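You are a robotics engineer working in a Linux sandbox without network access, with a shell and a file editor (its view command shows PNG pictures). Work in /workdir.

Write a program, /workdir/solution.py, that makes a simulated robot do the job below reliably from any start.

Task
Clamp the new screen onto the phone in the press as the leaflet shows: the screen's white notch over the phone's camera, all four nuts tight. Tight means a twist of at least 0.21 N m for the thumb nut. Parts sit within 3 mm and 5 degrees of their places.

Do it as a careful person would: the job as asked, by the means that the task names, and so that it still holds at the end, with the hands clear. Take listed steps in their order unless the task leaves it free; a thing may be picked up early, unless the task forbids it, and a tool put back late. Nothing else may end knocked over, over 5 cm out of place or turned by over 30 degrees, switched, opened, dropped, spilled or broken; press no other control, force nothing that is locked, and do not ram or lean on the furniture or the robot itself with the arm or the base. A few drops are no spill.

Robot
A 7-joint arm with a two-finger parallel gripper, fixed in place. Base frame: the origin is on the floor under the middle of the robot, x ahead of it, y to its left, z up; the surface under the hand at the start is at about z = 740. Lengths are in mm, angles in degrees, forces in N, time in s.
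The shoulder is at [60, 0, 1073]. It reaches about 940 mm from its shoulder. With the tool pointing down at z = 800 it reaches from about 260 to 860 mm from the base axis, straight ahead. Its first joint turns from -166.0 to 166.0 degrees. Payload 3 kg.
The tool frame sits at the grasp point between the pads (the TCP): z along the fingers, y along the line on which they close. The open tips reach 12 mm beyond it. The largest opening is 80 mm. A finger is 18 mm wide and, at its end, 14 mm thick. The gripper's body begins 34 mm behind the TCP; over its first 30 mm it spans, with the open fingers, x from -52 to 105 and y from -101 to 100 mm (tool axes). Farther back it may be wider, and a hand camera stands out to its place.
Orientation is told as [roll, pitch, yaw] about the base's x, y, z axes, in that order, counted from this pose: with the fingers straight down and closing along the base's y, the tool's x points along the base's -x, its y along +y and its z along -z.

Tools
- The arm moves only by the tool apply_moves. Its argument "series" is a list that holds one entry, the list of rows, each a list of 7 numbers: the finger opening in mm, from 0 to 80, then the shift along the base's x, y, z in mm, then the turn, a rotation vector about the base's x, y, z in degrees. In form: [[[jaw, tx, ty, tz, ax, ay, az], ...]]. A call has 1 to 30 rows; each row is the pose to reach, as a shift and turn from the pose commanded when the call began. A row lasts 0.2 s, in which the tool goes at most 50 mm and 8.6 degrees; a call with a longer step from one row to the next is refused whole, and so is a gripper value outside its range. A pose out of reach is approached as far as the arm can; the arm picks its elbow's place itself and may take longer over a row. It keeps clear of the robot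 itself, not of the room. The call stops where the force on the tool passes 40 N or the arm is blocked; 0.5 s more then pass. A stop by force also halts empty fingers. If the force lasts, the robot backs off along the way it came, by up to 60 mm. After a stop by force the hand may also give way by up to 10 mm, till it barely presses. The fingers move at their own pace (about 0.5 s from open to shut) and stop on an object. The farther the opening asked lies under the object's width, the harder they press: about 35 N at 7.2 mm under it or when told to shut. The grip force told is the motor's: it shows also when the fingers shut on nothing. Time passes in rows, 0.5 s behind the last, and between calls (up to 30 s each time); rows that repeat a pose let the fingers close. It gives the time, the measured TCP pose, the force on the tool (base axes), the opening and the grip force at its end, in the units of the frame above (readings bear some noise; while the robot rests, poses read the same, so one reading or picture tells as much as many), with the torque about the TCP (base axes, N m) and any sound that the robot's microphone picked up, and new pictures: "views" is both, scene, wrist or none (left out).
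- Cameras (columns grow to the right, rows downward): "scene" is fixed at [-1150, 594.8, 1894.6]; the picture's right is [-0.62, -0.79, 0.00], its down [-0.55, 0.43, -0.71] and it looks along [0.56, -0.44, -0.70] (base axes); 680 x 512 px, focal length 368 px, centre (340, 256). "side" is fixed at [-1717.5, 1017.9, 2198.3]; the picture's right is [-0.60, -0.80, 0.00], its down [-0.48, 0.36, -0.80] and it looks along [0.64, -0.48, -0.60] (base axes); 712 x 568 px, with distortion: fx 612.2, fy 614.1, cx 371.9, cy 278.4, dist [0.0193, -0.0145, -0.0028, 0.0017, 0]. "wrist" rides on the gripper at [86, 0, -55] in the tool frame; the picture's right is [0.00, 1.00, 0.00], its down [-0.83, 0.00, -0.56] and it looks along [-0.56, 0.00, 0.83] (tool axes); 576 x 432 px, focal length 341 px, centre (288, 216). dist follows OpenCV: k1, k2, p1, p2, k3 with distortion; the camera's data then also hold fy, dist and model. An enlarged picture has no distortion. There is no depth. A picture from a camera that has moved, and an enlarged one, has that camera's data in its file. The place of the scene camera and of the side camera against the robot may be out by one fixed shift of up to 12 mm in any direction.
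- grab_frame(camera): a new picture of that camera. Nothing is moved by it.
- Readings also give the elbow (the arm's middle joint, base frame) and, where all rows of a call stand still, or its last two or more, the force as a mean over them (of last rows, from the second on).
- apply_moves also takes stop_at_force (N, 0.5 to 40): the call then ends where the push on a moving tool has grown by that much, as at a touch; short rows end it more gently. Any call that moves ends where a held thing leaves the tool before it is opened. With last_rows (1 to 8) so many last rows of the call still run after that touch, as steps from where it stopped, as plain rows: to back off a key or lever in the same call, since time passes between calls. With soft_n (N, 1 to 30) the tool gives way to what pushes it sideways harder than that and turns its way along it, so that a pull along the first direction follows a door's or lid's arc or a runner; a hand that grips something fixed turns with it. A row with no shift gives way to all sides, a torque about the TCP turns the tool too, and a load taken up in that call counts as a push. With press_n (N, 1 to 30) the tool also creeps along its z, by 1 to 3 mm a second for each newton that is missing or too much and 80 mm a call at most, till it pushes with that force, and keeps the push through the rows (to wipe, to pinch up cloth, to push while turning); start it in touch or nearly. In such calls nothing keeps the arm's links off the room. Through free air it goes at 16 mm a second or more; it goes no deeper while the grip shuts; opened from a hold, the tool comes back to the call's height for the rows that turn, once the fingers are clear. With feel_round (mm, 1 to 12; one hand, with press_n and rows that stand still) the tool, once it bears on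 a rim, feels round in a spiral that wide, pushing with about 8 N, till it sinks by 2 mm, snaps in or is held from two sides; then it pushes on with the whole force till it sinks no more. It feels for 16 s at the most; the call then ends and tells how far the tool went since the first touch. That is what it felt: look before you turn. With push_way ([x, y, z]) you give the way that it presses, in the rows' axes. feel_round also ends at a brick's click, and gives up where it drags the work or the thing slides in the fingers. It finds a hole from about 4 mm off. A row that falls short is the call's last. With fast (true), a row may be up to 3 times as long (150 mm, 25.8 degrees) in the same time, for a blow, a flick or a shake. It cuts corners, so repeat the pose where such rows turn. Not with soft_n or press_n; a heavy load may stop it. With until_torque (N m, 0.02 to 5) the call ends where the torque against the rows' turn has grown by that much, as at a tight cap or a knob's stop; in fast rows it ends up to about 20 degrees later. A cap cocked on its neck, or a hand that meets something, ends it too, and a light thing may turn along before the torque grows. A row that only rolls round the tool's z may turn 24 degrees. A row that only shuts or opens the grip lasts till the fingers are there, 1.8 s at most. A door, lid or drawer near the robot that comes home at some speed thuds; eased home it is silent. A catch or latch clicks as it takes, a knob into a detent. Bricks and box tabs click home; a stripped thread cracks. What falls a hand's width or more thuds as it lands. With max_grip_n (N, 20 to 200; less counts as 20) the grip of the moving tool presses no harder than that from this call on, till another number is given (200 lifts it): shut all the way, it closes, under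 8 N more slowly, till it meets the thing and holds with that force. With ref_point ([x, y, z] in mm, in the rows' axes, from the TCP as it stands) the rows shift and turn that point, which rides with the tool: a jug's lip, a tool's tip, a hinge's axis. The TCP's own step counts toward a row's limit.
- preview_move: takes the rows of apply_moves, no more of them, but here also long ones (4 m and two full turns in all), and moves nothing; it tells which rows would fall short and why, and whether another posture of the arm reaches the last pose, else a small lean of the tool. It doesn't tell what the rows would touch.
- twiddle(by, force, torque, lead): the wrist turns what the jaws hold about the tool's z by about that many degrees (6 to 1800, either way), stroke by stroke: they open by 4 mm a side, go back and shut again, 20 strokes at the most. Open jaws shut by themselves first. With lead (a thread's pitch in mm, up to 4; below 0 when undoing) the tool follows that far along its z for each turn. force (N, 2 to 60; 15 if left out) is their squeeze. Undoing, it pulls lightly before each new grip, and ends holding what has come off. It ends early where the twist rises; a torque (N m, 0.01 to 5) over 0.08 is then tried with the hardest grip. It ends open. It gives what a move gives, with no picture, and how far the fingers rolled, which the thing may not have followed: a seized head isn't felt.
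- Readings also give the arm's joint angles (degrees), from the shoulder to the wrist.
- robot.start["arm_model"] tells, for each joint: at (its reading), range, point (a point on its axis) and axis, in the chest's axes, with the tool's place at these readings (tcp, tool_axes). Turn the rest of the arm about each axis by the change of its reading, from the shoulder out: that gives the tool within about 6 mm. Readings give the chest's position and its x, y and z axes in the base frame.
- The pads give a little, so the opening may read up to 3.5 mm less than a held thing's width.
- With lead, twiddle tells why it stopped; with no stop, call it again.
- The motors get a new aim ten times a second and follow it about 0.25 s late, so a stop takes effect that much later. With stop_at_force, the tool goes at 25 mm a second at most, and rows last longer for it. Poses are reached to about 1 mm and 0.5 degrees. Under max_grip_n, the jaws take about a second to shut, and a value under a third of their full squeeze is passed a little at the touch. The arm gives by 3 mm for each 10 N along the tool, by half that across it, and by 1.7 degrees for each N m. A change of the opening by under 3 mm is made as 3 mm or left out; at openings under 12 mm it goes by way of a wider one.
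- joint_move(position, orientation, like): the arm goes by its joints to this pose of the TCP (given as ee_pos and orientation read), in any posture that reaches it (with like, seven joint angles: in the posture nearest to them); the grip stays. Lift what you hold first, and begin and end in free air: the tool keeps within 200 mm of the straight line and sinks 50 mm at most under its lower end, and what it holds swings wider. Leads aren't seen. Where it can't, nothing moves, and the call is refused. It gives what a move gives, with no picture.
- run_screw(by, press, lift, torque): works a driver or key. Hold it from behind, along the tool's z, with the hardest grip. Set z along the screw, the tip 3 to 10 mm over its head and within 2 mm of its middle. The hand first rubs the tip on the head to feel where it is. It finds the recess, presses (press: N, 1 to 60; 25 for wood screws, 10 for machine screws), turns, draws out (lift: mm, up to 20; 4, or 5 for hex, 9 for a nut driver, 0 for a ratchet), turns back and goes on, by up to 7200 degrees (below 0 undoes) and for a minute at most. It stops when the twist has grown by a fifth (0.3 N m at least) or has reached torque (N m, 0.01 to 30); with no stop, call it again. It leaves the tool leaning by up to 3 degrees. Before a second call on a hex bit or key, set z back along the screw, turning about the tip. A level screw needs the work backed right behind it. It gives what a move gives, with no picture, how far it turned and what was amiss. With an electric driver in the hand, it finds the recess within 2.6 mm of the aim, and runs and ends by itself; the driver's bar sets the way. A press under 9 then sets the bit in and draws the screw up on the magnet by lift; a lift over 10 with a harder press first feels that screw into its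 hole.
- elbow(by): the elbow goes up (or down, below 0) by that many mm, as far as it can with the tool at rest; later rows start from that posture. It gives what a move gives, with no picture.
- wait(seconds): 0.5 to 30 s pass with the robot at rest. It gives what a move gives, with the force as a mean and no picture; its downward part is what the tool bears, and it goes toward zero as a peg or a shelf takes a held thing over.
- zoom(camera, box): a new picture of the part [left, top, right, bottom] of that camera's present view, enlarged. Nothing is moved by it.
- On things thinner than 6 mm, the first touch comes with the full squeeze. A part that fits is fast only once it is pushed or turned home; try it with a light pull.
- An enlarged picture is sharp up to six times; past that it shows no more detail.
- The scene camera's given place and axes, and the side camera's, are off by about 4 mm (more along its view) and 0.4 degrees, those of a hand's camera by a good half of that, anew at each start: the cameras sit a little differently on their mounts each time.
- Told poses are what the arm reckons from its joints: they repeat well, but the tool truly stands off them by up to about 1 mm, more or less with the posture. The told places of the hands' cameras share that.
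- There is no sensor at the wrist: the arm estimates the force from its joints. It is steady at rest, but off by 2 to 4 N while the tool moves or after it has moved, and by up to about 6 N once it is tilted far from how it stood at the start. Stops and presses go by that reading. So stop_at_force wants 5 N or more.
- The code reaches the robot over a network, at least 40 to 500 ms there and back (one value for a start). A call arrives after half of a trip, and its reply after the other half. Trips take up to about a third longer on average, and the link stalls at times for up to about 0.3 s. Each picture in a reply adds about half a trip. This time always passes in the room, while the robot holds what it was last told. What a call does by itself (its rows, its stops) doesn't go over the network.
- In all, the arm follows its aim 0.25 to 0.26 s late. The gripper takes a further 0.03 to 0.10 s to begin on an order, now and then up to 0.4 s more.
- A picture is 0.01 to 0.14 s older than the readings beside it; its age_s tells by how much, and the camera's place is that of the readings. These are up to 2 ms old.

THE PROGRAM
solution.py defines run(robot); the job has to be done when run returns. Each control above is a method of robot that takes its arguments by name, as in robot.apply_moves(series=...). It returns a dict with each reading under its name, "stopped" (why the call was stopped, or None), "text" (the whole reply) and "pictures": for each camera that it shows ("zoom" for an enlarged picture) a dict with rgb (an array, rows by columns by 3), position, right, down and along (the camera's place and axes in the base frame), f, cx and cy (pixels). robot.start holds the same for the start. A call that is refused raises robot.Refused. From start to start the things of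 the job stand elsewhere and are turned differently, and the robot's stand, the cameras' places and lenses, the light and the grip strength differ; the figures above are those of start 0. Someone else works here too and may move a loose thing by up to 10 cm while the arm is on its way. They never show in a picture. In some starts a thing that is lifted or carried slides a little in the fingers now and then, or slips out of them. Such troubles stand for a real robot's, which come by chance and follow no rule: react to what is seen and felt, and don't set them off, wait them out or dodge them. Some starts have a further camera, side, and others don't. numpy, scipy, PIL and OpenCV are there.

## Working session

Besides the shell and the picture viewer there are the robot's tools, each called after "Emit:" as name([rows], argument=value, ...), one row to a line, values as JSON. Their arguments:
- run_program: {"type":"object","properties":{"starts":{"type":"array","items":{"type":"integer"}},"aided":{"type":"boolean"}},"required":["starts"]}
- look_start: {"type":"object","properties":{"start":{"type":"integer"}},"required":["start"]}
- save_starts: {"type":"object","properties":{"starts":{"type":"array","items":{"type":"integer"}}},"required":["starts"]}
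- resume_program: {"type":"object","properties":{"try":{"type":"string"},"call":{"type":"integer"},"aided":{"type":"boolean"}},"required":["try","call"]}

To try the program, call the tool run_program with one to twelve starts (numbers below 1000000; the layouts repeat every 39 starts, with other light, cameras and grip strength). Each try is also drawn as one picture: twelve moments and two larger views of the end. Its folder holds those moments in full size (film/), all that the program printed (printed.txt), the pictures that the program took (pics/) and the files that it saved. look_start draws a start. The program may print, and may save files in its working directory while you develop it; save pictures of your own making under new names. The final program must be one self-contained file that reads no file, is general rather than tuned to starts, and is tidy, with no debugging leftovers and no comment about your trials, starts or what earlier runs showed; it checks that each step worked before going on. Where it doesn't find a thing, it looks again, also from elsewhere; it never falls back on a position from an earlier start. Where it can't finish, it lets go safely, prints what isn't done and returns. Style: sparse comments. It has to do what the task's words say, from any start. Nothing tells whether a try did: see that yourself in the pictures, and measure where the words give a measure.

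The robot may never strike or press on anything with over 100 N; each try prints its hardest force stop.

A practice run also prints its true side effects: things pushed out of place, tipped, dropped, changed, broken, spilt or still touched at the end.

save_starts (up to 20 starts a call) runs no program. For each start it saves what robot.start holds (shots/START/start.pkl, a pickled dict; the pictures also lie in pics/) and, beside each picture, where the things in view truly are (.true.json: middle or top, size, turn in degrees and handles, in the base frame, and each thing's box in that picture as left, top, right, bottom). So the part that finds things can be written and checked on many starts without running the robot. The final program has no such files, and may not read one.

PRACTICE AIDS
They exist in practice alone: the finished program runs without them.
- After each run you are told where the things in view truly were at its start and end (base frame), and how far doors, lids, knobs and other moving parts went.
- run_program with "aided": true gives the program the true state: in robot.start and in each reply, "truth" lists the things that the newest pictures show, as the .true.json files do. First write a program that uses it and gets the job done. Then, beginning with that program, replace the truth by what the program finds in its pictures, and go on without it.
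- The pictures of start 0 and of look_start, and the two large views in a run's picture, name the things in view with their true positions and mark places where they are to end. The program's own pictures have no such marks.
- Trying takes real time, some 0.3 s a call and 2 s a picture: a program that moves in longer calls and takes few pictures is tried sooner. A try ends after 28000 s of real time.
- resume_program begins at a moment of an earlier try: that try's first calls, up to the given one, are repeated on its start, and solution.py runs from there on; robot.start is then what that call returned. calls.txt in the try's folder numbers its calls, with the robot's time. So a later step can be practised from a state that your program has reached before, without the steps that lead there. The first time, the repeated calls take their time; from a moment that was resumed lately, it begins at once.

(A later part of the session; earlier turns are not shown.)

```bash
cd /workdir && cat src/b_vision.py
```

```text
# Pictures

FIXED = 1e-3  # as a spread: this coordinate is known


class View:
    """A picture, with the hand as it stood then; mount is the correction to the camera's told pose."""

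    def __init__(self, picture, tool, jaw, mount=np.eye(4)):
        axes = np.array([picture["right"], picture["down"], picture["along"]]).T
        self.told = pose(picture["position"], Rotation.from_matrix(axes).as_matrix())
        self.rgb, self.focus = picture["rgb"], picture["f"]
        self.centre = np.array([picture["cx"], picture["cy"]]) - 0.5
        self.size = np.array(self.rgb.shape[1::-1])
        self.tool, self.mount = tool, mount
        self.fingers = [block(*box) for box in hand_blocks(jaw)[5:]]
        self.finger_faces = [faces_of(finger) for finger in self.fingers]
        self.tones = {}

    @property
    def camera(self):
        return self.told @ self.mount

    def project(self, points):
        local = apply(inverse(self.camera), points)
        depth = np.maximum(local[..., 2], 1e-3)
        return local[..., :2] / depth[..., None] * self.focus + self.centre, depth

    def holds(self, pixels, margin):
        return ((pixels > margin) & (pixels < self.size - 1 - margin)).all(-1)

    def tone(self, blur):
        """The picture on a log scale, so that edges count alike in light and shade."""
        level = max(0, round(2 * np.log2(blur / 0.7)))
        if level not in self.tones:
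            tone = 150 * np.log(self.rgb.astype(np.float32) + 40)
            self.tones[level] = cv2.GaussianBlur(tone, (0, 0), 0.7 * 2 ** (level / 2))
        return self.tones[level]

    def clear_of(self, solids, margin):
        """A mask of the pixels that lie more than the margin away from the solids."""
        mask = np.ones(self.rgb.shape[:2], np.uint8)
        for solid in solids:
            pixels = self.project(solid)[0].clip(-9999, 9999)
            cv2.fillConvexPoly(mask, cv2.convexHull(pixels.astype(np.int32)), 0)
        return cv2.erode(mask, np.ones((2 * margin + 1,) * 2, np.uint8), borderValue=0)

    @cached_property
    def free_of_fingers(self):
        return self.clear_of([apply(self.tool, finger) for finger in self.fingers], 10)

    def shows(self, thing):
        pixels = self.project(thing.corners)[0]
        return self.holds(pixels, 0).all() and sample(self.free_of_fingers, pixels[None]).all()

    def sees(self, thing, others=()):
        """Tells which of a thing's edge samples are in the picture and hidden by nothing."""
        points, eye = apply(thing.pose, thing.shape.edges[:, :3]), self.camera[:3, 3]
        seen = self.holds(self.project(points)[0], 4)
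        covers = [(thing.pose, thing.shape.faces, -0.45), (self.tool, self.finger_faces, 1.5)]
        covers += [(other.pose, other.shape.faces, 0.5) for other in others if other is not thing]
        for frame, solids, margin in covers:
            back = inverse(frame)
            start, end = apply(back, points), apply(back, eye)
            for faces in solids:
                seen &= ~pierces(start, end, faces, margin)
        return seen


def pierces(start, end, faces, margin):
    """Tells which lines from the start points to the end point pass through a convex solid."""
    here = start @ faces[:, :3].T + faces[:, 3] - margin
    slope = (end - start) @ faces[:, :3].T + 1e-9
    share = -here / slope
    return np.where(slope < 0, share, 0).max(1).clip(0) < np.where(slope > 0, share, 1).min(1)


def sample(image, pixels):
    pixels = pixels.astype(np.float32)
    return cv2.remap(image, pixels[..., 0], pixels[..., 1], cv2.INTER_LINEAR, borderMode=cv2.BORDER_REPLICATE)


class Trace:
    """How strongly the picture changes across each visible edge sample, within reach of it."""

    def __init__(self, view, thing, others, reach):
        edges = thing.shape.edges[view.sees(thing, others)]
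        self.view, self.points = view, apply(thing.pose, edges[:, :3])
        if len(edges) == 0:
            return
        pixels, depth = view.project(self.points)
        along = view.project(self.points + 0.01 * edges[:, 3:] @ thing.pose[:3, :3].T)[0] - pixels
        along /= np.linalg.norm(along, axis=1)[:, None] + 1e-12
        across = along[:, ::-1] * (1, -1)
        self.pixel = np.median(depth) / view.focus
        stride = max(0.5, reach / self.pixel / 14)
        self.step, self.half = stride * self.pixel, 14
        scan = pixels[:, None] + across[:, None] * (np.arange(-15, 16) * stride)[:, None]
        side = along[:, None] * 2.5 * stride
        left, middle, right = (sample(view.tone(stride), scan + k * side) for k in (-1, 0, 1))
        mean = (left + middle + right) / 3
        change = np.linalg.norm(mean[:, 2:] - mean[:, :-2], axis=2)
        self.change = np.maximum(change - 0.3 * np.linalg.norm(right - left, axis=2)[:, 1:-1], 0)
        self.change *= view.holds(scan[:, 1:-1], 1)
        self.strength = self.change ** 2 / (self.change ** 2 + (2.5 + 2 * np.percentile(change, 30)) ** 2)
        # How far a sample moves across its edge, as the picture shows it, when it is shifted by 1 mm.
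        inward = -(across * (pixels - view.centre)).sum(1) / view.focus
        self.gain = np.c_[across, inward] @ view.camera[:3, :3].T * (np.median(depth) / depth)[:, None]

    def slopes(self, axes, pivot):
        return np.c_[self.gain @ axes, np.radians(np.cross(self.points - pivot, self.gain)) @ axes]

    def score(self, offsets, blur):
        ridge = ndimage.gaussian_filter1d(self.strength, blur, axis=1, mode="constant")
        ridge -= ndimage.gaussian_filter1d(self.strength, 2 * blur + 3, axis=1, mode="nearest") / 2
        index = np.rint(offsets / self.step + self.half).astype(int).clip(0, 2 * self.half)
        return ridge[np.arange(len(ridge)), index].sum(-1)

    def nearest(self, width):
        """The offset of the likeliest edge at each sample, and how far it can be trusted."""
        a, b, c = self.change[:, :-2], self.change[:, 1:-1], self.change[:, 2:]
        offsets = np.arange(1 - self.half, self.half) + (a - c) / np.minimum(2 * (a - 2 * b + c), -1e-6)
        offsets *= self.step
        strength = self.strength[:, 1:-1] * ((b > a) & (b >= c))
        best = np.arange(len(b)), np.argmax(strength * b ** 0.3 / (1 + (offsets / width) ** 2), 1)
        return offsets[best], strength[best] * (strength[best] > 0.4)


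def traces(views, thing, others, reach):
    found = (Trace(view, thing, others, reach) for view in views)
    return [trace for trace in found if len(trace.points) >= 10]


def fit(thing, views, spread, others=(), axes=np.eye(3)):
    """Moves a model onto the pictures' edges; spread tells how far it may be off along the axes."""
    spread, pivot = np.array(spread, float), thing.middle
    random = np.random.default_rng(0)
    change, scale = np.zeros(6), 1.0
    reach = 2.2 * np.hypot(spread[:3].max(), np.radians(spread[3:].max()) * thing.shape.radius)
    moved = Thing(thing.shape, thing.pose, 0.0)
    others = [other for other in others if other is not thing]
    while reach * scale > 1.5:
        found = traces(views, moved, others, reach * scale)
        if not found:
            return moved
        slopes = [trace.slopes(axes, moved.middle) for trace in found]
        count = sum(map(len, slopes))
        tries = random.normal(size=(1500, 6)) * spread * scale
        for blur in (1.6, 1.1, 0.8, 0.6):
            score = sum(trace.score(tries @ slope.T, blur) for trace, slope in zip(found, slopes)) / count
            score -= 0.002 * (((change + tries) / spread) ** 2).sum(1)
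            best = tries[np.argsort(-score)[:30]]
            tries = np.repeat(best, 20, 0) + random.normal(size=(600, 6)) * spread * scale * blur / 6
            tries[0] = best[0]
        change += best[0]
        moved.pose = nudged(thing.pose, change, axes, pivot)
        scale /= 2.5
    for width in (2.0, 1.2, 1.0, 1.0):
        found = traces(views, moved, others, 1.5)
        if not found:
            return moved
        normal, pull, hits = np.diag(spread ** -2.0), -change / spread ** 2, []
        for trace in found:
            near = max(0.2, 0.7 * trace.pixel)
            offsets, trust = trace.nearest(width * near)
            slope = trace.slopes(axes, moved.middle)
            weight = trust / (1 + (offsets / (width * near)) ** 2) ** 2 / near ** 2
            normal += slope.T * weight @ slope
            pull += slope.T * weight @ offsets
            hits.append((trust > 0) & (np.abs(offsets) < 2 * near))
        change += np.linalg.solve(normal, pull)
        moved.pose = nudged(thing.pose, change, axes, pivot)
    hits = np.concatenate(hits)
    moved.match = hits.sum() / max(len(hits), min(0.25 * len(thing.shape.edges), 70))
    return moved


def recognise(guess, views, others, floor):
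    """Fits a part near a guess; it may also lie the other way round, or lean on something."""
    shape = guess.shape
    flat = pose(guess.middle, yaw=bearing(guess.pose[:3, 0])) @ pose(-shape.middle)
    frames = [flat, flat @ pose(yaw=180)] if shape in (PHONE, SCREEN) else [flat]
    level = best_of(fit(Thing(shape, frame), views, (3, 3, 1.5, FIXED, FIXED, 4), others) for frame in frames)
    if tilt(guess.pose) > 2:
        same = fit(guess, views, (2, 2, 2, 3, 3, 3), others)
        if same.match > level.match + 0.05 and same.bottom > floor - 3:
            return same
    if not 0.35 < level.match < 0.92:
        return level
    lean = np.degrees(np.arctan(6 / shape.radius))
    frames = [nudged(level.pose, np.r_[0, 0, -1, turn(z=way) @ (lean, 0, 0)], np.eye(3), level.middle)
              for way in range(0, 360, 60)]
    fits = [fit(Thing(shape, frame), views, (4, 4, 3, *[lean / 2.5] * 3), others) for frame in frames]
    return best_of([level] + [thing for thing in fits
                              if thing.match > max(level.match + 0.07, 0.75) and thing.bottom > floor - 3])


def best_of(things):
    return max(things, key=lambda thing: thing.match, default=None)


def calibrate(base, views):
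    """Corrects the camera's mount, which the views share, and the base's pose together."""
    spread = np.array([9, 9, 9, 0.02, 0.02, 9, 2, 2, 2, 0.25, 0.25, 0.25])
    start, pivot, change = base.pose, base.middle, np.zeros(12)
    sights = []
    for view in views:
        seen = fit(base, [view], (3, 3, 2, 0.3, 0.3, 1))
        if seen.match > 0.5:
            trace = Trace(view, seen, (), 1.5)
            offsets, trust = trace.nearest(0.3)
            sights.append((view, trace, apply(inverse(seen.pose), trace.points), view.camera,
                           offsets, trust / (1 + (offsets / 0.2) ** 2) ** 2))
    if len(sights) < 4:
        return False
    for _ in range(5):
        normal, pull = np.diag(spread ** -2.0), -change / spread ** 2
        for view, trace, points, camera, offsets, trust in sights:
            now = apply(camera @ inverse(view.camera) @ base.pose, points)
            miss = offsets + (trace.gain * (trace.points - now)).sum(1)
            slope = np.c_[trace.slopes(np.eye(3), base.middle), -trace.slopes(camera[:3, :3], camera[:3, 3])]
            normal += slope.T * trust @ slope
            pull += slope.T * trust @ miss
        change += np.linalg.solve(normal, pull)
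        base.pose = nudged(start, change[:6], np.eye(3), pivot)
        views[0].mount[:] = pose(change[6:9], turn(*change[9:]))
    return True


def plan_view(views, area, half, z, cell):
    """Edge directions (as doubled angles) and colours on a level patch round the area's pose."""
    xs, ys = (np.arange(-h, h, cell) for h in half)
    points = apply(area, np.stack(np.broadcast_arrays(xs, ys[:, None], 0.0), -1))
    points[..., 2] = z
    edges, colours, total = 0, 0, 1e-3
    for view in views:
        pixels, depth = view.project(points)
        usable = sample(view.free_of_fingers, pixels) * view.holds(pixels, 2) * (depth > 30)
        if not usable.any():
            continue
        usable = cv2.erode(usable.astype(np.uint8), np.ones((3, 3), np.uint8))
        weight = usable * (np.abs(view.camera[2, 3] - z) / np.linalg.norm(points - view.camera[:3, 3], axis=2)) ** 6
        tone = sample(view.tone(0.5 * cell * view.focus / np.median(depth[usable > 0]) + 0.1), pixels)
        slope = cv2.Sobel(tone, -1, 1, 0) + 1j * cv2.Sobel(tone, -1, 0, 1)
        square = (slope ** 2).sum(2)
        edges = edges + weight * square / (np.abs(square) + 40.0 ** 2)
        colours = colours + weight[..., None] * sample(view.rgb, pixels)
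        total = total + weight
    return points, edges / total + np.zeros(points.shape[:2]), colours / np.atleast_3d(total) + np.zeros(points.shape)


def candidates(shape, views, area, half, floor, count):
    """The likeliest poses of a thing that stands on the floor's height, by the outline of its top."""
    cell = float(np.clip(shape.radius / 30, 1.0, 5.0))
    z = floor + shape.foot
    points, edges, colours = plan_view(views, area, np.add(half, shape.radius), z + shape.outline_z, cell)
    outline = shape.edges[np.abs(shape.edges[:, 2] - shape.outline_z) < 0.6]
    spectrum = fft.fft2(edges.astype(np.complex64))
    best, yaws = np.full(edges.shape, -1.0), np.zeros(edges.shape)
    for yaw in np.arange(0, shape.period or 1, np.degrees(1.5 * cell / shape.radius)):
        spin = np.exp(1j * np.radians(yaw))
        places = (outline[:, 0] + 1j * outline[:, 1]) * spin / cell
        stencil = np.zeros(edges.shape, np.complex64)
        np.add.at(stencil, (np.rint(places.imag).astype(int), np.rint(places.real).astype(int)),
                  -((outline[:, 3] + 1j * outline[:, 4]) * spin) ** 2 / len(outline))
        score = fft.ifft2(spectrum * fft.fft2(stencil).conj()).real
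        yaws[score > best] = yaw
        best = np.maximum(best, score)
    if shape.colour:
        coloured = shape.colour(*colours.transpose(2, 0, 1)).astype(np.float32)
        best *= cv2.blur(coloured, (int(20 / cell),) * 2) > 0.3
    border = int(shape.radius / cell)
    best[:border] = best[-border:] = best[:, :border] = best[:, -border:] = 0
    peaks = np.argwhere((best == ndimage.maximum_filter(best, int(min(shape.radius, 20) / cell) | 1)) & (best > 0.15))
    peaks = sorted(map(tuple, peaks), key=lambda peak: -best[peak])[:count]
    return [Thing(shape, pose((*points[peak][:2], z), area[:3, :3], yaws[peak]), best[peak]) for peak in peaks]


class Clues:
    """The edges and the colour in a picture that no known thing accounts for."""

    def __init__(self, view, shape, others):
        self.view, tone = view, view.tone(1.0)
        slope = np.sqrt(((cv2.Sobel(tone, -1, 1, 0) + 1j * cv2.Sobel(tone, -1, 0, 1)) ** 2).sum(2))
        edges = cv2.Canny(slope.real.astype(np.int16), slope.imag.astype(np.int16), 30, 60, L2gradient=True)
        edges *= view.free_of_fingers
        for other in others:
            for edge in moved_edges(other.pose, other.shape.edges[view.sees(other, others)]):
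                ends = view.project(edge[:3] + np.outer((-2, 2), edge[3:]))[0].round().astype(int)
                cv2.line(edges, *ends.tolist(), 0, 3)
        way = np.angle(slope * 1j)
        self.distances = np.array([
            cv2.distanceTransform(((edges == 0) | (np.abs(np.sin(way - k * np.pi / 8)) > 0.33)).astype(np.uint8),
                                  cv2.DIST_L2, 3) for k in range(8)])
        self.colour = np.zeros(edges.shape, np.float32)
        if shape.colour:
            alike = [apply(other.pose, solid) for other in others if other.shape is shape for solid in shape.solids]
            coloured = shape.colour(*view.rgb.transpose(2, 0, 1).astype(float)) * view.clear_of(alike, 2)
            self.colour = cv2.GaussianBlur(coloured.astype(np.float32), (0, 0), 3)


def tumbled(shape, views, place, floor, others):
    """Rough poses of a part that may lie in any attitude near the place, by a random search."""
    random, clues = np.random.default_rng(0), [Clues(view, shape, others) for view in views]
    sparse = np.unique((shape.edges[:, :3] * 6 / shape.radius).round(), axis=0, return_index=True)[1]
    edges = shape.edges[random.permutation(sparse)[:60]]
    ways = np.array([way / np.linalg.norm(way) for way in block(*[range(-2, 3)] * 3) if np.abs(way).max() == 2])
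    shown = np.array([~np.any([pierces(edges[:, :3], 300 * way, faces, -0.45) for faces in shape.faces], 0)
                      for way in ways])
    points = (edges[:, :3] - shape.middle).T.astype(np.float32)
    directions = edges[:, 3:].T.astype(np.float32)

    def rate(middles, spins, slack):
        total = 0
        for clue in clues:
            view, back = clue.view, inverse(clue.view.camera)
            axes, at = (back[:3, :3] @ spins).astype(np.float32), apply(back, middles).astype(np.float32)
            (x, y, z), (dx, dy, dz) = ((axes @ points + at[..., None]).swapaxes(0, 1),
                                       (axes @ directions).swapaxes(0, 1))
            column, row = ((v / z * view.focus + centre).clip(0, size - 1).round().astype(int)
                           for v, centre, size in zip((x, y), view.centre.tolist(), view.size.tolist()))
            way = (np.arctan2(dy * z - y * dz, dx * z - x * dz) * (8 / np.pi)).round().astype(int) % 8
            seen = shown[(-(at[:, None] @ axes)[:, 0] @ ways.T).argmax(1)]
            near = 1 / (1 + (clue.distances[way, row, column] * z / (view.focus * slack)) ** 2)
            total = total + (near * seen).sum(1) / (seen.sum(1) + 3) + clue.colour[row, column].mean(1)
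        return total

    def drawn(count):
        leans = random.normal(size=(count, 3)) * (1, 1, 0) * random.choice((3, 15, 40, 100), (count, 1))
        spins = (Rotation.from_rotvec(leans, degrees=True)
                 * Rotation.from_rotvec(np.outer(random.uniform(0, 7, count), (0, 0, 1)))).as_matrix()
        heights = random.uniform(-25, 50, count).clip(0) - (spins[:, 2] @ points).min(1)
        return np.c_[place[:2] + random.normal(size=(count, 2)) * 45, floor + heights], spins

    coarse, batches = 2 + shape.radius / 15, []
    for _ in range(60):
        middles, spins = drawn(5000)
        best = np.argsort(-rate(middles, spins, coarse))[:50]
        batches.append((middles[best], spins[best]))
    middles, spins = map(np.concatenate, zip(*batches))
    for slack, keep in zip(np.geomspace(coarse, 1.2, 4), (1500, 800, 500, 500)):
        score = rate(middles, spins, slack)
        for _ in range(40):
            steps = random.normal(size=(len(score), 6)) * slack * random.uniform(0.1, 1, (len(score), 1))
            moved, turned = middles + steps[:, :3], Rotation.from_rotvec(steps[:, 3:] * 1.5 / shape.radius).as_matrix() @ spins
            trial = rate(moved, turned, slack)
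            better = trial > score
            middles[better], spins[better], score[better] = moved[better], turned[better], trial[better]
        best = np.argsort(-score)[:keep]
        middles, spins = middles[best], spins[best]
    found = []
    for middle, spin in zip(middles, spins):
        if shape in (PAD, NUT) and spin[2, 2] < 0:
            spin = spin @ turn(x=180)
        thing = Thing(shape, pose(middle, spin) @ pose(-shape.middle))
        if len(found) < 15 and not any(thing.resembles(other) for other in found):
            found.append(thing)
    return found
```

```bash
cd /workdir && cat src/c_arm.py src/d_plan.py
```

```text
# The arm

CAMERA_AT, CAMERA_LEAN = np.array([86.0, 0.0, -55.0]), 34.2


def hand(at, heading, pitch=0.0):
    """A tool pose with the camera looking along the heading; pitch turns its view downward."""
    return pose(at, turn(y=pitch) @ DOWN, heading)


def twist(tool):
    """The hand's heading, counted from the direction in which the arm reaches out."""
    return wrap(bearing(-tool[:3, 0]) - bearing(tool[:3, 3] - SHOULDER), -135)


def wrist_distance(tool):
    back = SHOULDER - apply(tool, (0, 0, -207))
    axial = back @ tool[:3, 2]
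    return np.hypot(axial, np.linalg.norm(back - axial * tool[:3, 2]) - 88)


def strain(tool):
    """A cost that grows toward the limits of the arm's reach and of its last joint."""
    distance, angle = wrist_distance(tool), twist(tool)
    if not (208 < distance < 715 and -112 < angle < 202):
        return np.inf
    return (max(distance - 690, 235 - distance, 0) / 8
            + max(-75 - angle, angle - 165, 0) / 8 + abs(angle - 20) / 150)


def between(start, end, pace):
    """Poses from start to end, each within one row's step of the last."""
    ends = []
    for tool in (start, end):
        heading = bearing(tool[:3, 3] - SHOULDER) + twist(tool)
        ends.append(np.r_[tool[:3, 3], heading, rotvec(turn(z=-heading) @ tool[:3, :3] @ DOWN)])
    way = ends[1] - ends[0]
    rows = max(np.linalg.norm(way[:3]) / pace, np.hypot(way[3], 1.3 * np.linalg.norm(way[4:])) / 7.5, 1e-6)
    steps = np.r_[0.5, np.ones(int(np.ceil(rows)) - 1), 0.5] if rows > 0.5 else np.ones(1)
    states = ends[0] + np.outer(np.cumsum(steps) / steps.sum(), way)
    return [pose(state[:3], turn(*state[4:]) @ DOWN, state[3]) for state in states]


def route(stops, pace=40.0):
    return [tool for start, end in zip(stops, stops[1:]) for tool in between(start, end, pace)]


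class Arm:
    """Moves to absolute poses; aim is the pose commanded last, tool the one measured."""

    def __init__(self, robot):
        wrist = robot.start["pictures"]["wrist"]
        self.robot, self.mount, self.jaw = robot, np.eye(4), 80.0
        self.lens = np.array(wrist["rgb"].shape[1::-1]), wrist["f"]
        self.note(robot.start)

    def note(self, reply, aim=None):
        spin = Rotation.from_euler("xyz", reply["orientation"], degrees=True).as_matrix()
        self.reply, self.tool, self.width = reply, pose(reply["ee_pos"], spin @ DOWN), reply["gripper_width"]
        if aim is None or max(apart(aim, self.tool)) > 2:
            aim = self.tool
        self.aim = nudged(aim, 0.15 * change_to(self.tool, aim), np.eye(3), aim[:3, 3])

    def follow(self, path, **options):
        """Runs through the poses; tells whether nothing stopped the hand."""
        for first in range(0, len(path), 21):
            part = path[first:first + 21]
            rows = [[self.jaw, *change_to(tool, self.aim).tolist()] for tool in part]
            reply = self.robot.apply_moves(series=[rows], **options)
            if reply["stopped"]:
                self.note(reply, raised(part[-1], reply["ee_pos"][2] - part[-1][2, 3]))
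                return False
            self.note(reply, part[-1])
        return True

    def move(self, *tools, pace=40.0, **options):
        return self.follow(route([self.aim, *tools], pace), **options)

    def creep(self, tool):
        """Moves slowly and stops at a touch."""
        return self.move(tool, pace=2.5, stop_at_force=9)

    def grip(self, jaw):
        self.jaw = float(np.clip(jaw, 0, 80))
        self.follow([self.aim] * 2)

    def twiddle(self, angle, torque):
        """Turns a nut; tells whether the twist rose to the torque."""
        self.note(self.robot.twiddle(by=angle, force=15, torque=torque, lead=float(np.sign(angle)) * THREAD_PITCH))
        self.jaw = self.width
        note('text', ' | '.join(l for l in self.reply['text'].split('\n') if l.split(':')[0] not in ('t', 'elbow', 'chest position', 'chest axes', 'force', 'grasp_force', 'joint angles', 'mean force')))
        return "twist" in (self.reply["stopped"] or "")

    def picture(self, points=None):
        """A wrist picture, enlarged so that it just holds the points."""
        size, focus = self.lens
        low, high = np.zeros(2), size
        if points is not None:
            camera = self.tool @ pose(CAMERA_AT, turn(y=-CAMERA_LEAN) @ turn(z=90)) @ self.mount
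            local = apply(inverse(camera), points)
            pixels = local[:, :2] / local[:, 2:].clip(20) * focus + size / 2
            low, high = (pixels.min(0) - 8).clip(0, size), (pixels.max(0) + 8).clip(0, size)
        half = size * max(((high - low) / size).max(), 1 / 6) / 2
        centre = ((low + high) / 2).clip(half, size - half)
        reply = self.robot.zoom(camera="wrist", box=[float(v) for v in (*(centre - half), *(centre + half))])
        note('zoom', reply)
        return View(reply["pictures"]["zoom"], self.tool, self.width, self.mount)


def viewpoint(target, distance, heading, lean):
    """The tool pose that has the camera look at the target, leaning so far from straight down."""
    tool = hand((0, 0, 0), heading, CAMERA_LEAN - lean)
    sight = turn(z=heading) @ turn(y=-lean) @ (0, 0, -1)
    return shifted(tool, target - distance * sight - apply(tool, CAMERA_AT))


# Planning

Grasp = namedtuple("Grasp", "tool width cost")

# For each part: where the fingertips go, the hand's heading there, and the width between them.
PINCHES = {
    GUIDE: [((0, 6.5, 6), 90, 26), ((6.5, 0, 6), 0, 26)],
    PHONE: [((x, 0, 1.8), 0, 56) for x in (0, -7, 7, -25, 25)],
    SCREEN: [((x, 0, -2.5), 0, 54) for x in (0, -7, 7, -25, 25)],
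    PAD: [((x, 0, 2.5), 0, 56) for x in (0, -7, 7, -25, 25)],
    BRIDGE: [((x, 0, 23.8), 0, 22) for x in (0, -14, 14)],
    NUT: [((0, 0, 4), heading, 28) for heading in range(0, 180, 20)],
}
# Nothing is known of the room beyond the mat's ends, so the hand keeps within these.
FENCES = np.array(list(product((-605, 605), range(-400, 500, 20), range(0, 650, 20))), float)
REGRASP_COST = 9.0


def pinch(tips, heading, pitch):
    return hand(np.add(tips, (0, 0, 9 * np.sin(np.radians(abs(pitch))))), heading, pitch) @ pose((0, 0, -12))


def grasps(shape):
    """Ways to hold a part, with the tool's pose in the part's frame."""
    for (tips, heading, width), flip, pitch, spare in product(PINCHES[shape], (0, 180), range(-32, 33, 8), (0, 2.4)):
        cost = abs(pitch) / 10 + spare * 0.8 + (0 if shape is GUIDE else abs(tips[0]) / 7)
        yield Grasp(pinch(np.add(tips, (0, 0, spare)), heading + flip, pitch), width, cost)


def far_grasps(shape):
    """Askew and far off centre: good enough to slide a long part nearer."""
    (tips, _, width), length = PINCHES[shape][0], shape.corners[-1, 0]
    if shape is GUIDE or shape is NUT:
        return
    for x, skew, flip, pitch in product((-0.65, 0, 0.65), range(-24, 25, 8), (0, 180), range(-48, 49, 8)):
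        slant = np.radians(abs(skew))
        yield Grasp(pinch(np.add(tips, (x * length, 0, 0)), skew + flip, pitch),
                    width / np.cos(slant) + 18 * np.tan(slant), abs(skew) / 6 + abs(pitch) / 16)


def lowest(tool, boxes):
    return tool[2, 3] + (boxes * tool[2, :3, None]).min(2).sum(1).min()


def landing(frame, tool):
    """The tool's pose for letting go of a part at the frame, with the fingertips above its foot."""
    return raised(frame @ tool, max(0.3, 0.9 - lowest(tool, hand_blocks(0)[5:])))


class Space:
    """What the hand has to keep clear of."""

    def __init__(self, mat, things):
        self.floor = mat.pose[2, 3]
        self.clouds = [apply(mat.pose, FENCES)] + [thing.skin for thing in things]
        self.bounds = np.array([(cloud.min(0), cloud.max(0)) for cloud in self.clouds])

    def gaps(self, frame, boxes):
        """The distance from boxes in the frame to each thing, up to 30 mm."""
        low, high, back = boxes[:, :, 0], boxes[:, :, 1], inverse(frame)
        first, last = low.min(0) - 30, high.max(0) + 30
        extent = apply(frame, block(*zip(first, last)))
        found = np.full(len(self.clouds), 30.0)
        for k in np.flatnonzero(((self.bounds[:, 0] < extent.max(0)) & (self.bounds[:, 1] > extent.min(0))).all(1)):
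            points = apply(back, self.clouds[k])
            points = points[((points > first) & (points < last)).all(1), None]
            found[k] = np.sqrt((np.maximum(low - points, points - high).clip(0) ** 2).sum(2).min(initial=900))
        return found

    def cost(self, tool, jaw):
        """Grows as the hand comes near to things or to the limits of the arm."""
        boxes, cost = hand_blocks(jaw), max(strain(tool), strain(raised(tool, 50)))
        if cost == np.inf or lowest(tool, boxes[5:]) < self.floor + 0.5 or lowest(tool, boxes[:5]) < self.floor + 6:
            return np.inf
        fingers, body = self.gaps(tool, boxes[5:]), self.gaps(tool, boxes[:5])
        if fingers.min() < 0.4 or body.min() < 3:
            return np.inf
        return cost + ((6 - fingers).clip(0) ** 2).sum() / 8 + ((12 - body).clip(0) ** 2).sum() / 20

    def taking(self, tool, width):
        """The cost of closing round a part, and the best opening for it."""
        openings = {min(width + spare, 80) for spare in (14, 8, 4)}
        return min((self.cost(tool, jaw) + 12 / (jaw - width), jaw) for jaw in openings)

    def best_grasp(self, thing, options):
        """Of the grasps, each with a cost so far, the cheapest and its opening; or None."""
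        least, best = np.inf, None
        for grasp, cost in sorted(options, key=lambda option: option[1]):
            if cost >= least:
                break
            extra, opening = self.taking(thing.pose @ grasp.tool, grasp.width)
            if cost + extra < least:
                least, best = cost + extra, (grasp, opening)
        note('plan', thing, best, least)
        return best

    def seating(self, shape, tool, width, seats):
        """The cost of the best seat for a part that is held so, and that seat's number."""
        if shape is NUT and tilt(tool) < 177:
            return np.inf, 0
        return min((self.cost(landing(seat, tool), width + 6), k) for k, seat in enumerate(seats))

    def room_for(self, thing):
        box = np.c_[thing.shape.corners.min(0), thing.shape.corners.max(0)]
        return self.gaps(thing.pose, box[None]).min()
```

```bash
cd /workdir && cat src/e_job.py
```

```text
# The job

KIT = {GUIDE: 4, PHONE: 1, SCREEN: 1, PAD: 1, BRIDGE: 2, NUT: 4}
# The height on the base at which each part meets what guides it.
RIMS = {GUIDE: PEG_TOP, PHONE: 32, SCREEN: 32, PAD: 32, BRIDGE: STUD_TOP, NUT: STUD_TOP}
NUT_SEAT = PLATE + BRIDGE.height
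SNUG, TIGHT = 0.15, 0.33  # N m


class Mishap(Exception):
    """A step did not work and is to be tried again."""


class Job:
    def __init__(self, robot):
        self.robot, self.arm = robot, Arm(robot)
        self.mat = self.leaflet = self.base = None
        self.loose = []
        self.built = []  # posed in the base's frame
        self.held, self.held_width = None, 0.0  # posed in the tool frame

    @property
    def press(self):
        built = [Thing(part.shape, self.base.pose @ part.pose) for part in self.built]
        return [self.base] + built if self.base else []

    def others(self, *but):
        return [thing for thing in [self.leaflet] + self.press + self.loose if thing not in but]

    def space(self, *but):
        return Space(self.mat, self.others(*but))

    def missing(self, shape):
        return KIT[shape] - sum(thing.shape is shape for thing in self.loose + self.built + [self.held] if thing)

    # Moving and looking

    def travel(self, goal):
        """Goes to the goal over whatever stands between."""
        arm, space = self.arm, self.space()
        boxes = hand_blocks(max(arm.jaw, arm.width))
        if self.held:
            boxes = np.vstack([boxes, [np.c_[self.held.corners.min(0), self.held.corners.max(0)]]])
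        lifts = (0, 20, 40, 70, 120, 200)
        for first, last, detour in sorted(product(lifts, lifts, (0, 90, -90)), key=lambda way: np.abs(way).sum()):
            stops = [raised(arm.aim, first), raised(goal, last)]
            if detour:
                path = route(stops)
                middle = path[len(path) // 2]
                stops.insert(1, shifted(middle, turn(z=bearing(middle[:3, 3] - SHOULDER)) @ (detour, 0, 0)))
            if all(205 < wrist_distance(tool) < 718 and lowest(tool, boxes) > space.floor + 12
                   and space.gaps(tool, boxes).min() > 7 for tool in route(stops, 25)):
                break
        else:
            stops = [raised(tool, max(0, space.floor + 330 - tool[2, 3])) for tool in (arm.aim, goal)]
            note('text', 'NO FREE PATH')
        moved = arm.move(*stops, goal)
        self.check_hold()
        if not moved or max(apart(arm.tool, goal)) > 4:
            note('short', goal)
            raise Mishap("the hand did not get where it was sent")

    def look(self, target, distance, points=None, lean=15, heading=None):
        """Takes a picture of the target from a place that is free and in reach."""
        space, options = self.space(), []
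        wanted = bearing(-self.arm.tool[:3, 0]) if heading is None else heading
        for swing, slant, scale in product(range(-180, 180, 20), range(-20, 31, 10), (1, 0.85)):
            tool = viewpoint(target, distance * scale, wanted + swing, lean + slant)
            cost = 3 * strain(tool) + abs(swing) / (90 if heading is None else 30) + abs(slant) / 15 + 5 * (1 - scale)
            options.append((cost, tool))
        for cost, tool in sorted(options, key=lambda option: option[0]):
            if cost < np.inf and space.gaps(tool, hand_blocks(80)).min() > 25:
                if not self.held:
                    self.arm.jaw = 80.0
                self.travel(tool)
                break
        return self.arm.picture(points)

    def scan(self, distance=480, lean=10):
        """Pictures of the whole mat."""
        stations = [-330, -110, 110, 330]
        if apply(inverse(self.mat.pose), self.arm.tool[:3, 3])[0] > 0:
            stations.reverse()
        return [self.look(apply(self.mat.pose, (x, 0, 0)), distance,
                          apply(self.mat.pose, block((x - 160, x + 160), (-230, 230), (0,))),
                          lean, bearing(self.mat.pose[:3, 1])) for x in stations]

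    # Finding things

    def survey(self):
        """Finds the mat, the leaflet, the base and the parts, and calibrates the camera on the base."""
        for mat in self.likely_mats():
            self.set_mat(mat)
            poster = self.look(apply(self.mat.pose, (0, 260, 90)), 500, None, 35, bearing(self.mat.pose[:3, 1]))
            views = self.scan()
            mat = best_of(candidates(MAT, views + [poster], self.mat.pose, (160, 60), mat.pose[2, 3], 1)) or mat
            self.set_mat(fit(mat, views, (5, 5, FIXED, FIXED, FIXED, 0.7)))
            if self.find_base(views, self.mat.pose, MAT_SIZE):
                break
        else:
            raise Stuck("the press was not found")
        guesses = [self.mat.pose @ pose((x, y, -MAT_HEIGHT), yaw=yaw)
                   for x, y, yaw in product((-100, -35, 30, 95), (200, 220, 240), (-6, 0, 6))]
        leaflet = best_of(fit(Thing(LEAFLET, guess), [poster], (20, 10, FIXED, 0.3, FIXED, 3),
                              axes=self.mat.pose[:3, :3]) for guess in guesses)
        if leaflet.match > 0.5:
            self.leaflet = leaflet
        self.calibrate_camera()
        self.find_parts(views, self.mat.pose, MAT_SIZE + 70)

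    def likely_mats(self):
        arm, top = self.arm, BENCH_Z + MAT_HEIGHT
        pictures = self.robot.start["pictures"]
        views = [View(pictures[name], arm.tool, arm.width) for name in ("scene", "wrist")]
        area, start = pose((*arm.tool[:2, 3], 0)), raised(arm.tool, 80)
        yield from candidates(MAT, views, area, (480, 480), top, 1)
        for swing in (-40, 40, 120):
            arm.move(hand(start[:3, 3], bearing(start[:3, 3] - SHOULDER) + swing))
            views.append(arm.picture())
        yield from candidates(MAT, views, area, (480, 480), top, 2)

    def set_mat(self, mat):
        """Takes the mat with its y axis away from the robot, and the leaflet as close behind it."""
        if mat.pose[:3, 1] @ (mat.middle - SHOULDER) < 0:
            mat.pose = mat.pose @ pose(yaw=180)
        self.mat, self.leaflet = mat, Thing(LEAFLET, mat.pose @ pose((0, 200, -MAT_HEIGHT)))

    def find_base(self, views, area, half):
        guesses = candidates(BASE, views, area, half, self.mat.pose[2, 3], 3)
        if self.base:
            for guess in guesses:
                if guess.pose[:3, 0] @ self.base.pose[:3, 0] < 0:
                    guess.pose = guess.pose @ pose(yaw=180)
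            guesses.append(self.base)
        base = best_of(self.fit_base(guess, views) for guess in guesses)
        if base and base.match > 0.58:
            self.base = base
        return base is self.base and base is not None

    def fit_base(self, guess, views):
        covers = [Thing(part.shape, guess.pose @ part.pose) for part in self.built]
        if self.held:
            covers.append(Thing(self.held.shape, self.arm.tool @ self.held.pose))
        return fit(guess, views, (3, 3, 1, FIXED, FIXED, 2), covers)

    def calibrate_camera(self):
        for _ in range(3):
            out = bearing(self.base.middle - SHOULDER)
            views = [self.look(self.base.middle, distance, self.base.corners, lean, out + swing)
                     for swing, lean, distance in ((-60, 10, 300), (-30, 38, 230), (30, 12, 230), (75, 38, 300), (120, 15, 280))]
            if calibrate(self.base, views):
                self.mat.pose[2, 3] = self.base.pose[2, 3]
                return
            self.relocate_base()
        raise Stuck("the camera could not be calibrated")

    def relocate_base(self):
        if not (self.find_base([self.look(self.base.middle, 380)], self.base.pose, (130, 130))
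                or self.find_base(self.scan(), self.mat.pose, MAT_SIZE)):
            raise Stuck("the press was lost from sight")

    def find_parts(self, views, area, half):
        """Renews what is known of the loose parts, as far as the pictures show them."""
        guesses = [thing for thing in self.loose if any(view.shows(thing) for view in views)]
        self.loose = [thing for thing in self.loose if thing not in guesses]
        for shape, count in KIT.items():
            count -= sum(part.shape is shape for part in self.built)
            if count:
                guesses += candidates(shape, views, area, half, self.mat.pose[2, 3], count + 2)
        press = self.press
        found = [recognise(guess, views, press) for guess in guesses if any(view.shows(guess) for view in views)]
        for thing in sorted(found, key=lambda thing: -thing.match):
            if (thing.match > (0.65 if self.missing(thing.shape) > 0 else 0.85)
                    and not any(thing.overlaps(other, 1) or other.overlaps(thing, 1) for other in self.loose)
                    and not any(thing.overlaps(other, -1) for other in press + [self.leaflet])):
                self.loose.append(thing)
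        note('parts', self.loose)

    def find(self, shape):
        """A loose part of this kind, freshly seen with what lies round it."""
        wider = iter([(480, 10), (400, 30)])
        for _ in range(8):
            known = [thing for thing in self.loose if thing.shape is shape]
            if not known:
                views = self.scan(*next(wider, (420, 0)))
                self.find_base(views, self.mat.pose, MAT_SIZE)
                self.find_parts(views, self.mat.pose, MAT_SIZE + 70)
                continue
            thing = min(known, key=lambda thing: np.linalg.norm(thing.middle - self.base.middle))
            view = self.look(thing.middle, 290)
            if view.shows(self.base):
                self.find_base([view], self.base.pose, (130, 130))
            self.find_parts([view], pose(thing.middle), (170, 170))
            if thing in self.loose:
                self.loose.remove(thing)
            known = [thing for thing in self.loose if thing.shape is shape and view.shows(thing)]
            if known:
                return min(known, key=lambda other: np.linalg.norm(other.middle - thing.middle))
        raise Stuck(f"no {shape.name} was found")

    # Handling parts

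    def check_hold(self):
        if self.held and self.arm.width < self.held_width - 5:
            name, self.held = self.held.shape.name, None
            raise Mishap(f"the {name} slipped out of the fingers")

    def seat_costs(self, shape, seats, space):
        """Each grasp with the cost of seating the part from it."""
        placed = [self.base.pose @ seat for seat in seats]
        return [(grasp, grasp.cost + space.seating(shape, grasp.tool, grasp.width, placed)[0]) for grasp in grasps(shape)]

    def fetch(self, thing, seats):
        """Picks a part up, if possible so that it can be seated with the same grip."""
        shape, space = thing.shape, self.space(thing)
        options = self.seat_costs(shape, seats, space)
        by_regrasp = min(cost for _, cost in options) + REGRASP_COST
        best = space.best_grasp(thing, [(grasp, min(cost, grasp.cost + by_regrasp)) for grasp, cost in options])
        if not best:
            return self.slide_nearer(thing, space)
        self.take(thing, *best)
        self.loose.remove(thing)
        self.held, self.held_width = Thing(shape, inverse(self.arm.tool) @ thing.pose), self.arm.width
        self.arm.move(raised(self.arm.aim, 15), pace=8.0)
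        self.check_hold()

    def slide_nearer(self, thing, space):
        best = space.best_grasp(thing, [(grasp, grasp.cost) for grasp in far_grasps(thing.shape)])
        if not best:
            raise Stuck(f"there is no way to take the {thing.shape.name}")
        self.take(thing, *best)
        arm, inward = self.arm, bearing(SHOULDER - thing.middle)
        shifts = [turn(z=inward + swing) @ (length, 0, 0) for length in (50, 30) for swing in (0, -30, 30, -60, 60)]
        shift = max(shifts, key=lambda shift: min(12, space.room_for(Thing(thing.shape, shifted(thing.pose, shift))),
                                                  space.gaps(shifted(arm.aim, shift), hand_blocks(80)).min()))
        arm.move(shifted(raised(arm.aim, 0.5), shift), pace=5.0)
        thing.pose = shifted(thing.pose, shift)
        arm.grip(best[1])
        arm.move(raised(arm.aim, 50))

    def take(self, thing, grasp, opening):
        """Closes the fingers on a loose part."""
        arm = self.arm

        def above(height):
            tool = thing.pose @ grasp.tool
            return shifted(tool, height * ((0, 0, 1) - tool[2, 1] * tool[:3, 1]))

        arm.jaw = opening
        self.travel(above(50))
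        seen = recognise(thing, [arm.picture(thing.corners)], self.others(thing))
        note('hover', seen, thing)
        distance, angle = apart(seen.pose, thing.pose)
        if seen.match < 0.6:
            raise Mishap(f"the {thing.shape.name} is not where it was")
        thing.pose = seen.pose
        if distance > 8 or angle > 12:
            raise Mishap(f"the {thing.shape.name} lies differently")
        if arm.move(above(22), pace=15.0):
            arm.creep(above(0))
        note('down', above(0))
        if apart(arm.tool, above(0))[0] > 2.5:
            arm.move(above(50))
            raise Mishap(f"the fingers did not get round the {thing.shape.name}")
        arm.grip(0)
        note('gripped', above(0))
        if not PINCHES[thing.shape][0][2] - 4.5 < arm.width < grasp.width + 3:
            arm.grip(opening)
            arm.move(above(50))
            raise Mishap(f"the fingers missed the {thing.shape.name}")

    def measure_hold(self):
        """Sees how the part lies in the fingers."""
        arm = self.arm
        seen = guess = Thing(self.held.shape, arm.tool @ self.held.pose)
        view = arm.picture(guess.corners)
        for _ in range(2):
            seen = best_of(fit(seen, [view], spread, axes=arm.tool[:3, :3])
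                           for spread in ((1, 1, 1, 1, 1, 1), (2, 2, 2, 3, 3, 3), (4, 1.5, 4, 1.5, 10, 1.5)))
        note('held', seen, guess)
        if seen.match > 0.5:
            self.held.pose = inverse(arm.tool) @ seen.pose

    def let_go(self):
        arm = self.arm
        thing = Thing(self.held.shape, arm.tool @ self.held.pose)
        arm.grip(self.held_width + 8)
        self.held = None
        self.loose.append(thing)
        arm.move(raised(arm.aim, 15), pace=5.0)
        arm.move(raised(arm.aim, 40))
        return thing

    def park(self, seats):
        """Lays the held part down on a free spot of the mat, for a better grip."""
        arm, shape, space = self.arm, self.held.shape, self.space()
        tool = inverse(self.held.pose)
        spots = [Thing(shape, self.mat.pose @ pose((x, y, 0), yaw=yaw))
                 for x, y, yaw in product(range(-360, 361, 30), range(-120, 121, 30), range(0, 360, 30))]
        spots.sort(key=lambda spot: 40 * strain(spot.pose @ tool) + np.linalg.norm(spot.middle - arm.tool[:3, 3]) / 5)
        options = sorted(self.seat_costs(shape, seats, space), key=lambda option: option[1])[:4]
        for margin, spot in product((25, 8), spots):
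            if (space.room_for(spot) > margin and space.cost(landing(spot.pose, tool), self.held_width + 8) < 75 / margin
                    and any(space.taking(spot.pose @ grasp.tool, grasp.width)[0] < 75 / margin for grasp, _ in options)):
                break
        else:
            raise Stuck(f"there is no free spot for the {shape.name}")
        note('park', spot, spot)
        self.travel(raised(landing(spot.pose, tool), 25))
        self.measure_hold()
        arm.creep(landing(spot.pose, inverse(self.held.pose)))
        self.check_hold()
        self.let_go()

    def insert(self, seat):
        """Lowers the held part onto its seat, feeling about a little if it catches."""
        arm, shape = self.arm, self.held.shape

        def at(height):
            return raised(self.base.pose @ seat @ inverse(self.held.pose), height - seat[2, 3])

        self.travel(at(STUD_TOP + 10))
        self.measure_hold()
        base = self.fit_base(self.base, [arm.picture(self.base.corners)])
        note('base', base, self.base)
        if base.match < 0.58:
            self.relocate_base()
            raise Mishap("the press is not where it was")
        self.base = base
        goal = landing(base.pose @ seat, inverse(self.held.pose))
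        if self.space().cost(goal, self.held_width + 6) == np.inf:
            raise Mishap(f"the {shape.name} has moved in the fingers")
        for offset in ((0, 0, 0), (0.4, 0.4, 0), (-0.4, -0.4, 0), (0.4, -0.4, 0), (-0.4, 0.4, 0)):
            offset = base.pose[:3, :3] @ offset
            if arm.move(shifted(at(RIMS[shape] + 3), offset), pace=15.0):
                arm.creep(shifted(raised(goal, -1.5 * (shape is not SCREEN)), offset))
            note('seated', goal)
            self.check_hold()
            if arm.tool[2, 3] < goal[2, 3] + 1.5:
                return
        arm.move(at(STUD_TOP + 10))
        raise Mishap(f"the {shape.name} did not go in")

    def accept(self, thing, seats):
        """Counts a part as built in if it lies in one of the seats."""
        frame = inverse(self.base.pose) @ thing.pose
        for seat in seats:
            distance, angle = apart(frame, seat)
            if thing.shape is NUT:
                distance, angle = np.linalg.norm((frame - seat)[:3, 3] * (1, 1, 0.2)), tilt(frame) / 2
            if thing.match > 0.6 and distance < 2.8 and angle < 4:
                self.loose.remove(thing)
                self.built.append(Thing(thing.shape, seat))
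                return True
        return False

    def install(self, shape, seats):
        """Brings a part of this kind to one of the seats that are still free."""
        seats = [seat for seat in seats if not any(
            part.shape is shape and apart(part.pose, seat)[0] < 20 for part in self.built)]
        for _ in range(15):
            try:
                if not self.held:
                    thing = self.find(shape)
                    if self.accept(thing, seats):
                        return
                    self.fetch(thing, seats)
                    continue
                space = self.space()
                cost, number = space.seating(shape, inverse(self.held.pose), self.held_width,
                                             [self.base.pose @ seat for seat in seats])
                if cost > min(cost for _, cost in self.seat_costs(shape, seats, space)) + REGRASP_COST + 2:
                    self.park(seats)
                    continue
                self.insert(seats[number])
                if shape is NUT:
                    self.arm.twiddle(300, SNUG)
                thing = self.let_go()
                guess = Thing(shape, self.base.pose @ seats[number])
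                seen = fit(guess, [self.arm.picture(guess.corners)], (2, 2, 2, 2, 2, 3), self.press)
                note('check', seen, guess)
                thing.pose, thing.match = seen.pose, seen.match
                if self.accept(thing, seats):
                    return
            except Mishap as mishap:
                print(f"Trying again: {mishap}.")
        raise Stuck(f"the {shape.name} could not be put in its place")

    # The nuts

    def reach_round(self, nut):
        """Brings the open fingers round a nut on its stud; tells how far it is above the bridge."""
        arm = self.arm

        def above(frame, height):
            return hand(frame[:3, 3] + (0, 0, 16 + height), bearing(frame[:3, 3] - SHOULDER) + 130)

        arm.jaw = 38.0
        if apart(arm.aim, self.base.pose @ nut.pose)[0] < 30:
            arm.move(raised(arm.aim, 30))
        self.travel(above(self.base.pose @ nut.pose, 30))
        view = arm.picture(self.base.corners)
        if not self.find_base([view], self.base.pose, (60, 60)):
            self.relocate_base()
            raise Mishap("the press is not where it was")
        guess = Thing(NUT, self.base.pose @ nut.pose)
        seen = fit(guess, [view], (1.5, 1.5, 3, FIXED, FIXED, FIXED))
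        note('nut', seen, guess)
        if seen.match < 0.55:
            raise Mishap("the nut is not seen on its stud")
        nut.pose[2, 3] = seen.pose[2, 3] - self.base.pose[2, 3]
        if not arm.move(above(seen.pose, 0), pace=5.0, stop_at_force=12):
            raise Mishap("the fingers did not get round the nut")
        return nut.pose[2, 3] - NUT_SEAT

    def screw_down(self, nut):
        risen = False
        for _ in range(10):
            try:
                left = self.reach_round(nut)
                note('text', f'left {left:.2f}')
                if risen and left < 1.5:
                    return
                risen = self.arm.twiddle(1800, SNUG)
            except Mishap as mishap:
                print(f"Trying again: {mishap}.")
        raise Stuck("a nut does not run down its stud")

    def build(self):
        for _ in range(4):
            self.install(GUIDE, [pose((*(PEG - 6.5) * way, PLATE), yaw=bearing(way) - 45) for way in QUADRANTS])
        self.install(PHONE, self.phone_seats())
        self.install(SCREEN, [raised(self.built[-1].pose, PHONE.height)])
        self.install(PAD, [raised(self.built[-1].pose, SCREEN.height) @ pose(yaw=yaw) for yaw in (0, 180)])
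        for _ in range(2):
            self.install(BRIDGE, [pose((x, 0, PLATE), yaw=yaw) for x in (-STUD[0], STUD[0]) for yaw in (90, -90)])
        for _ in range(4):
            self.install(NUT, [pose((*STUD * way, STUD_TOP - 3), yaw=yaw) for way in QUADRANTS for yaw in range(0, 360, 40)])
            self.screw_down(self.built[-1])
            tighten_test(self, self.built[-1])
            return

    def phone_seats(self):
        """The ways round for the phone that let the wrist bring the screen the same way round."""
        seats = [pose((0, 0, PLATE), yaw=yaw) for yaw in (0, 180)]
        for screen in self.loose:
            if screen.shape is SCREEN:
                costs = [min(grasp.cost + strain(screen.pose @ grasp.tool) + strain(self.base.pose @ seat @ grasp.tool)
                             for grasp in grasps(SCREEN)) for seat in seats]
                return [seat for seat, cost in zip(seats, costs) if cost <= min(costs) + 2]
        return seats
```

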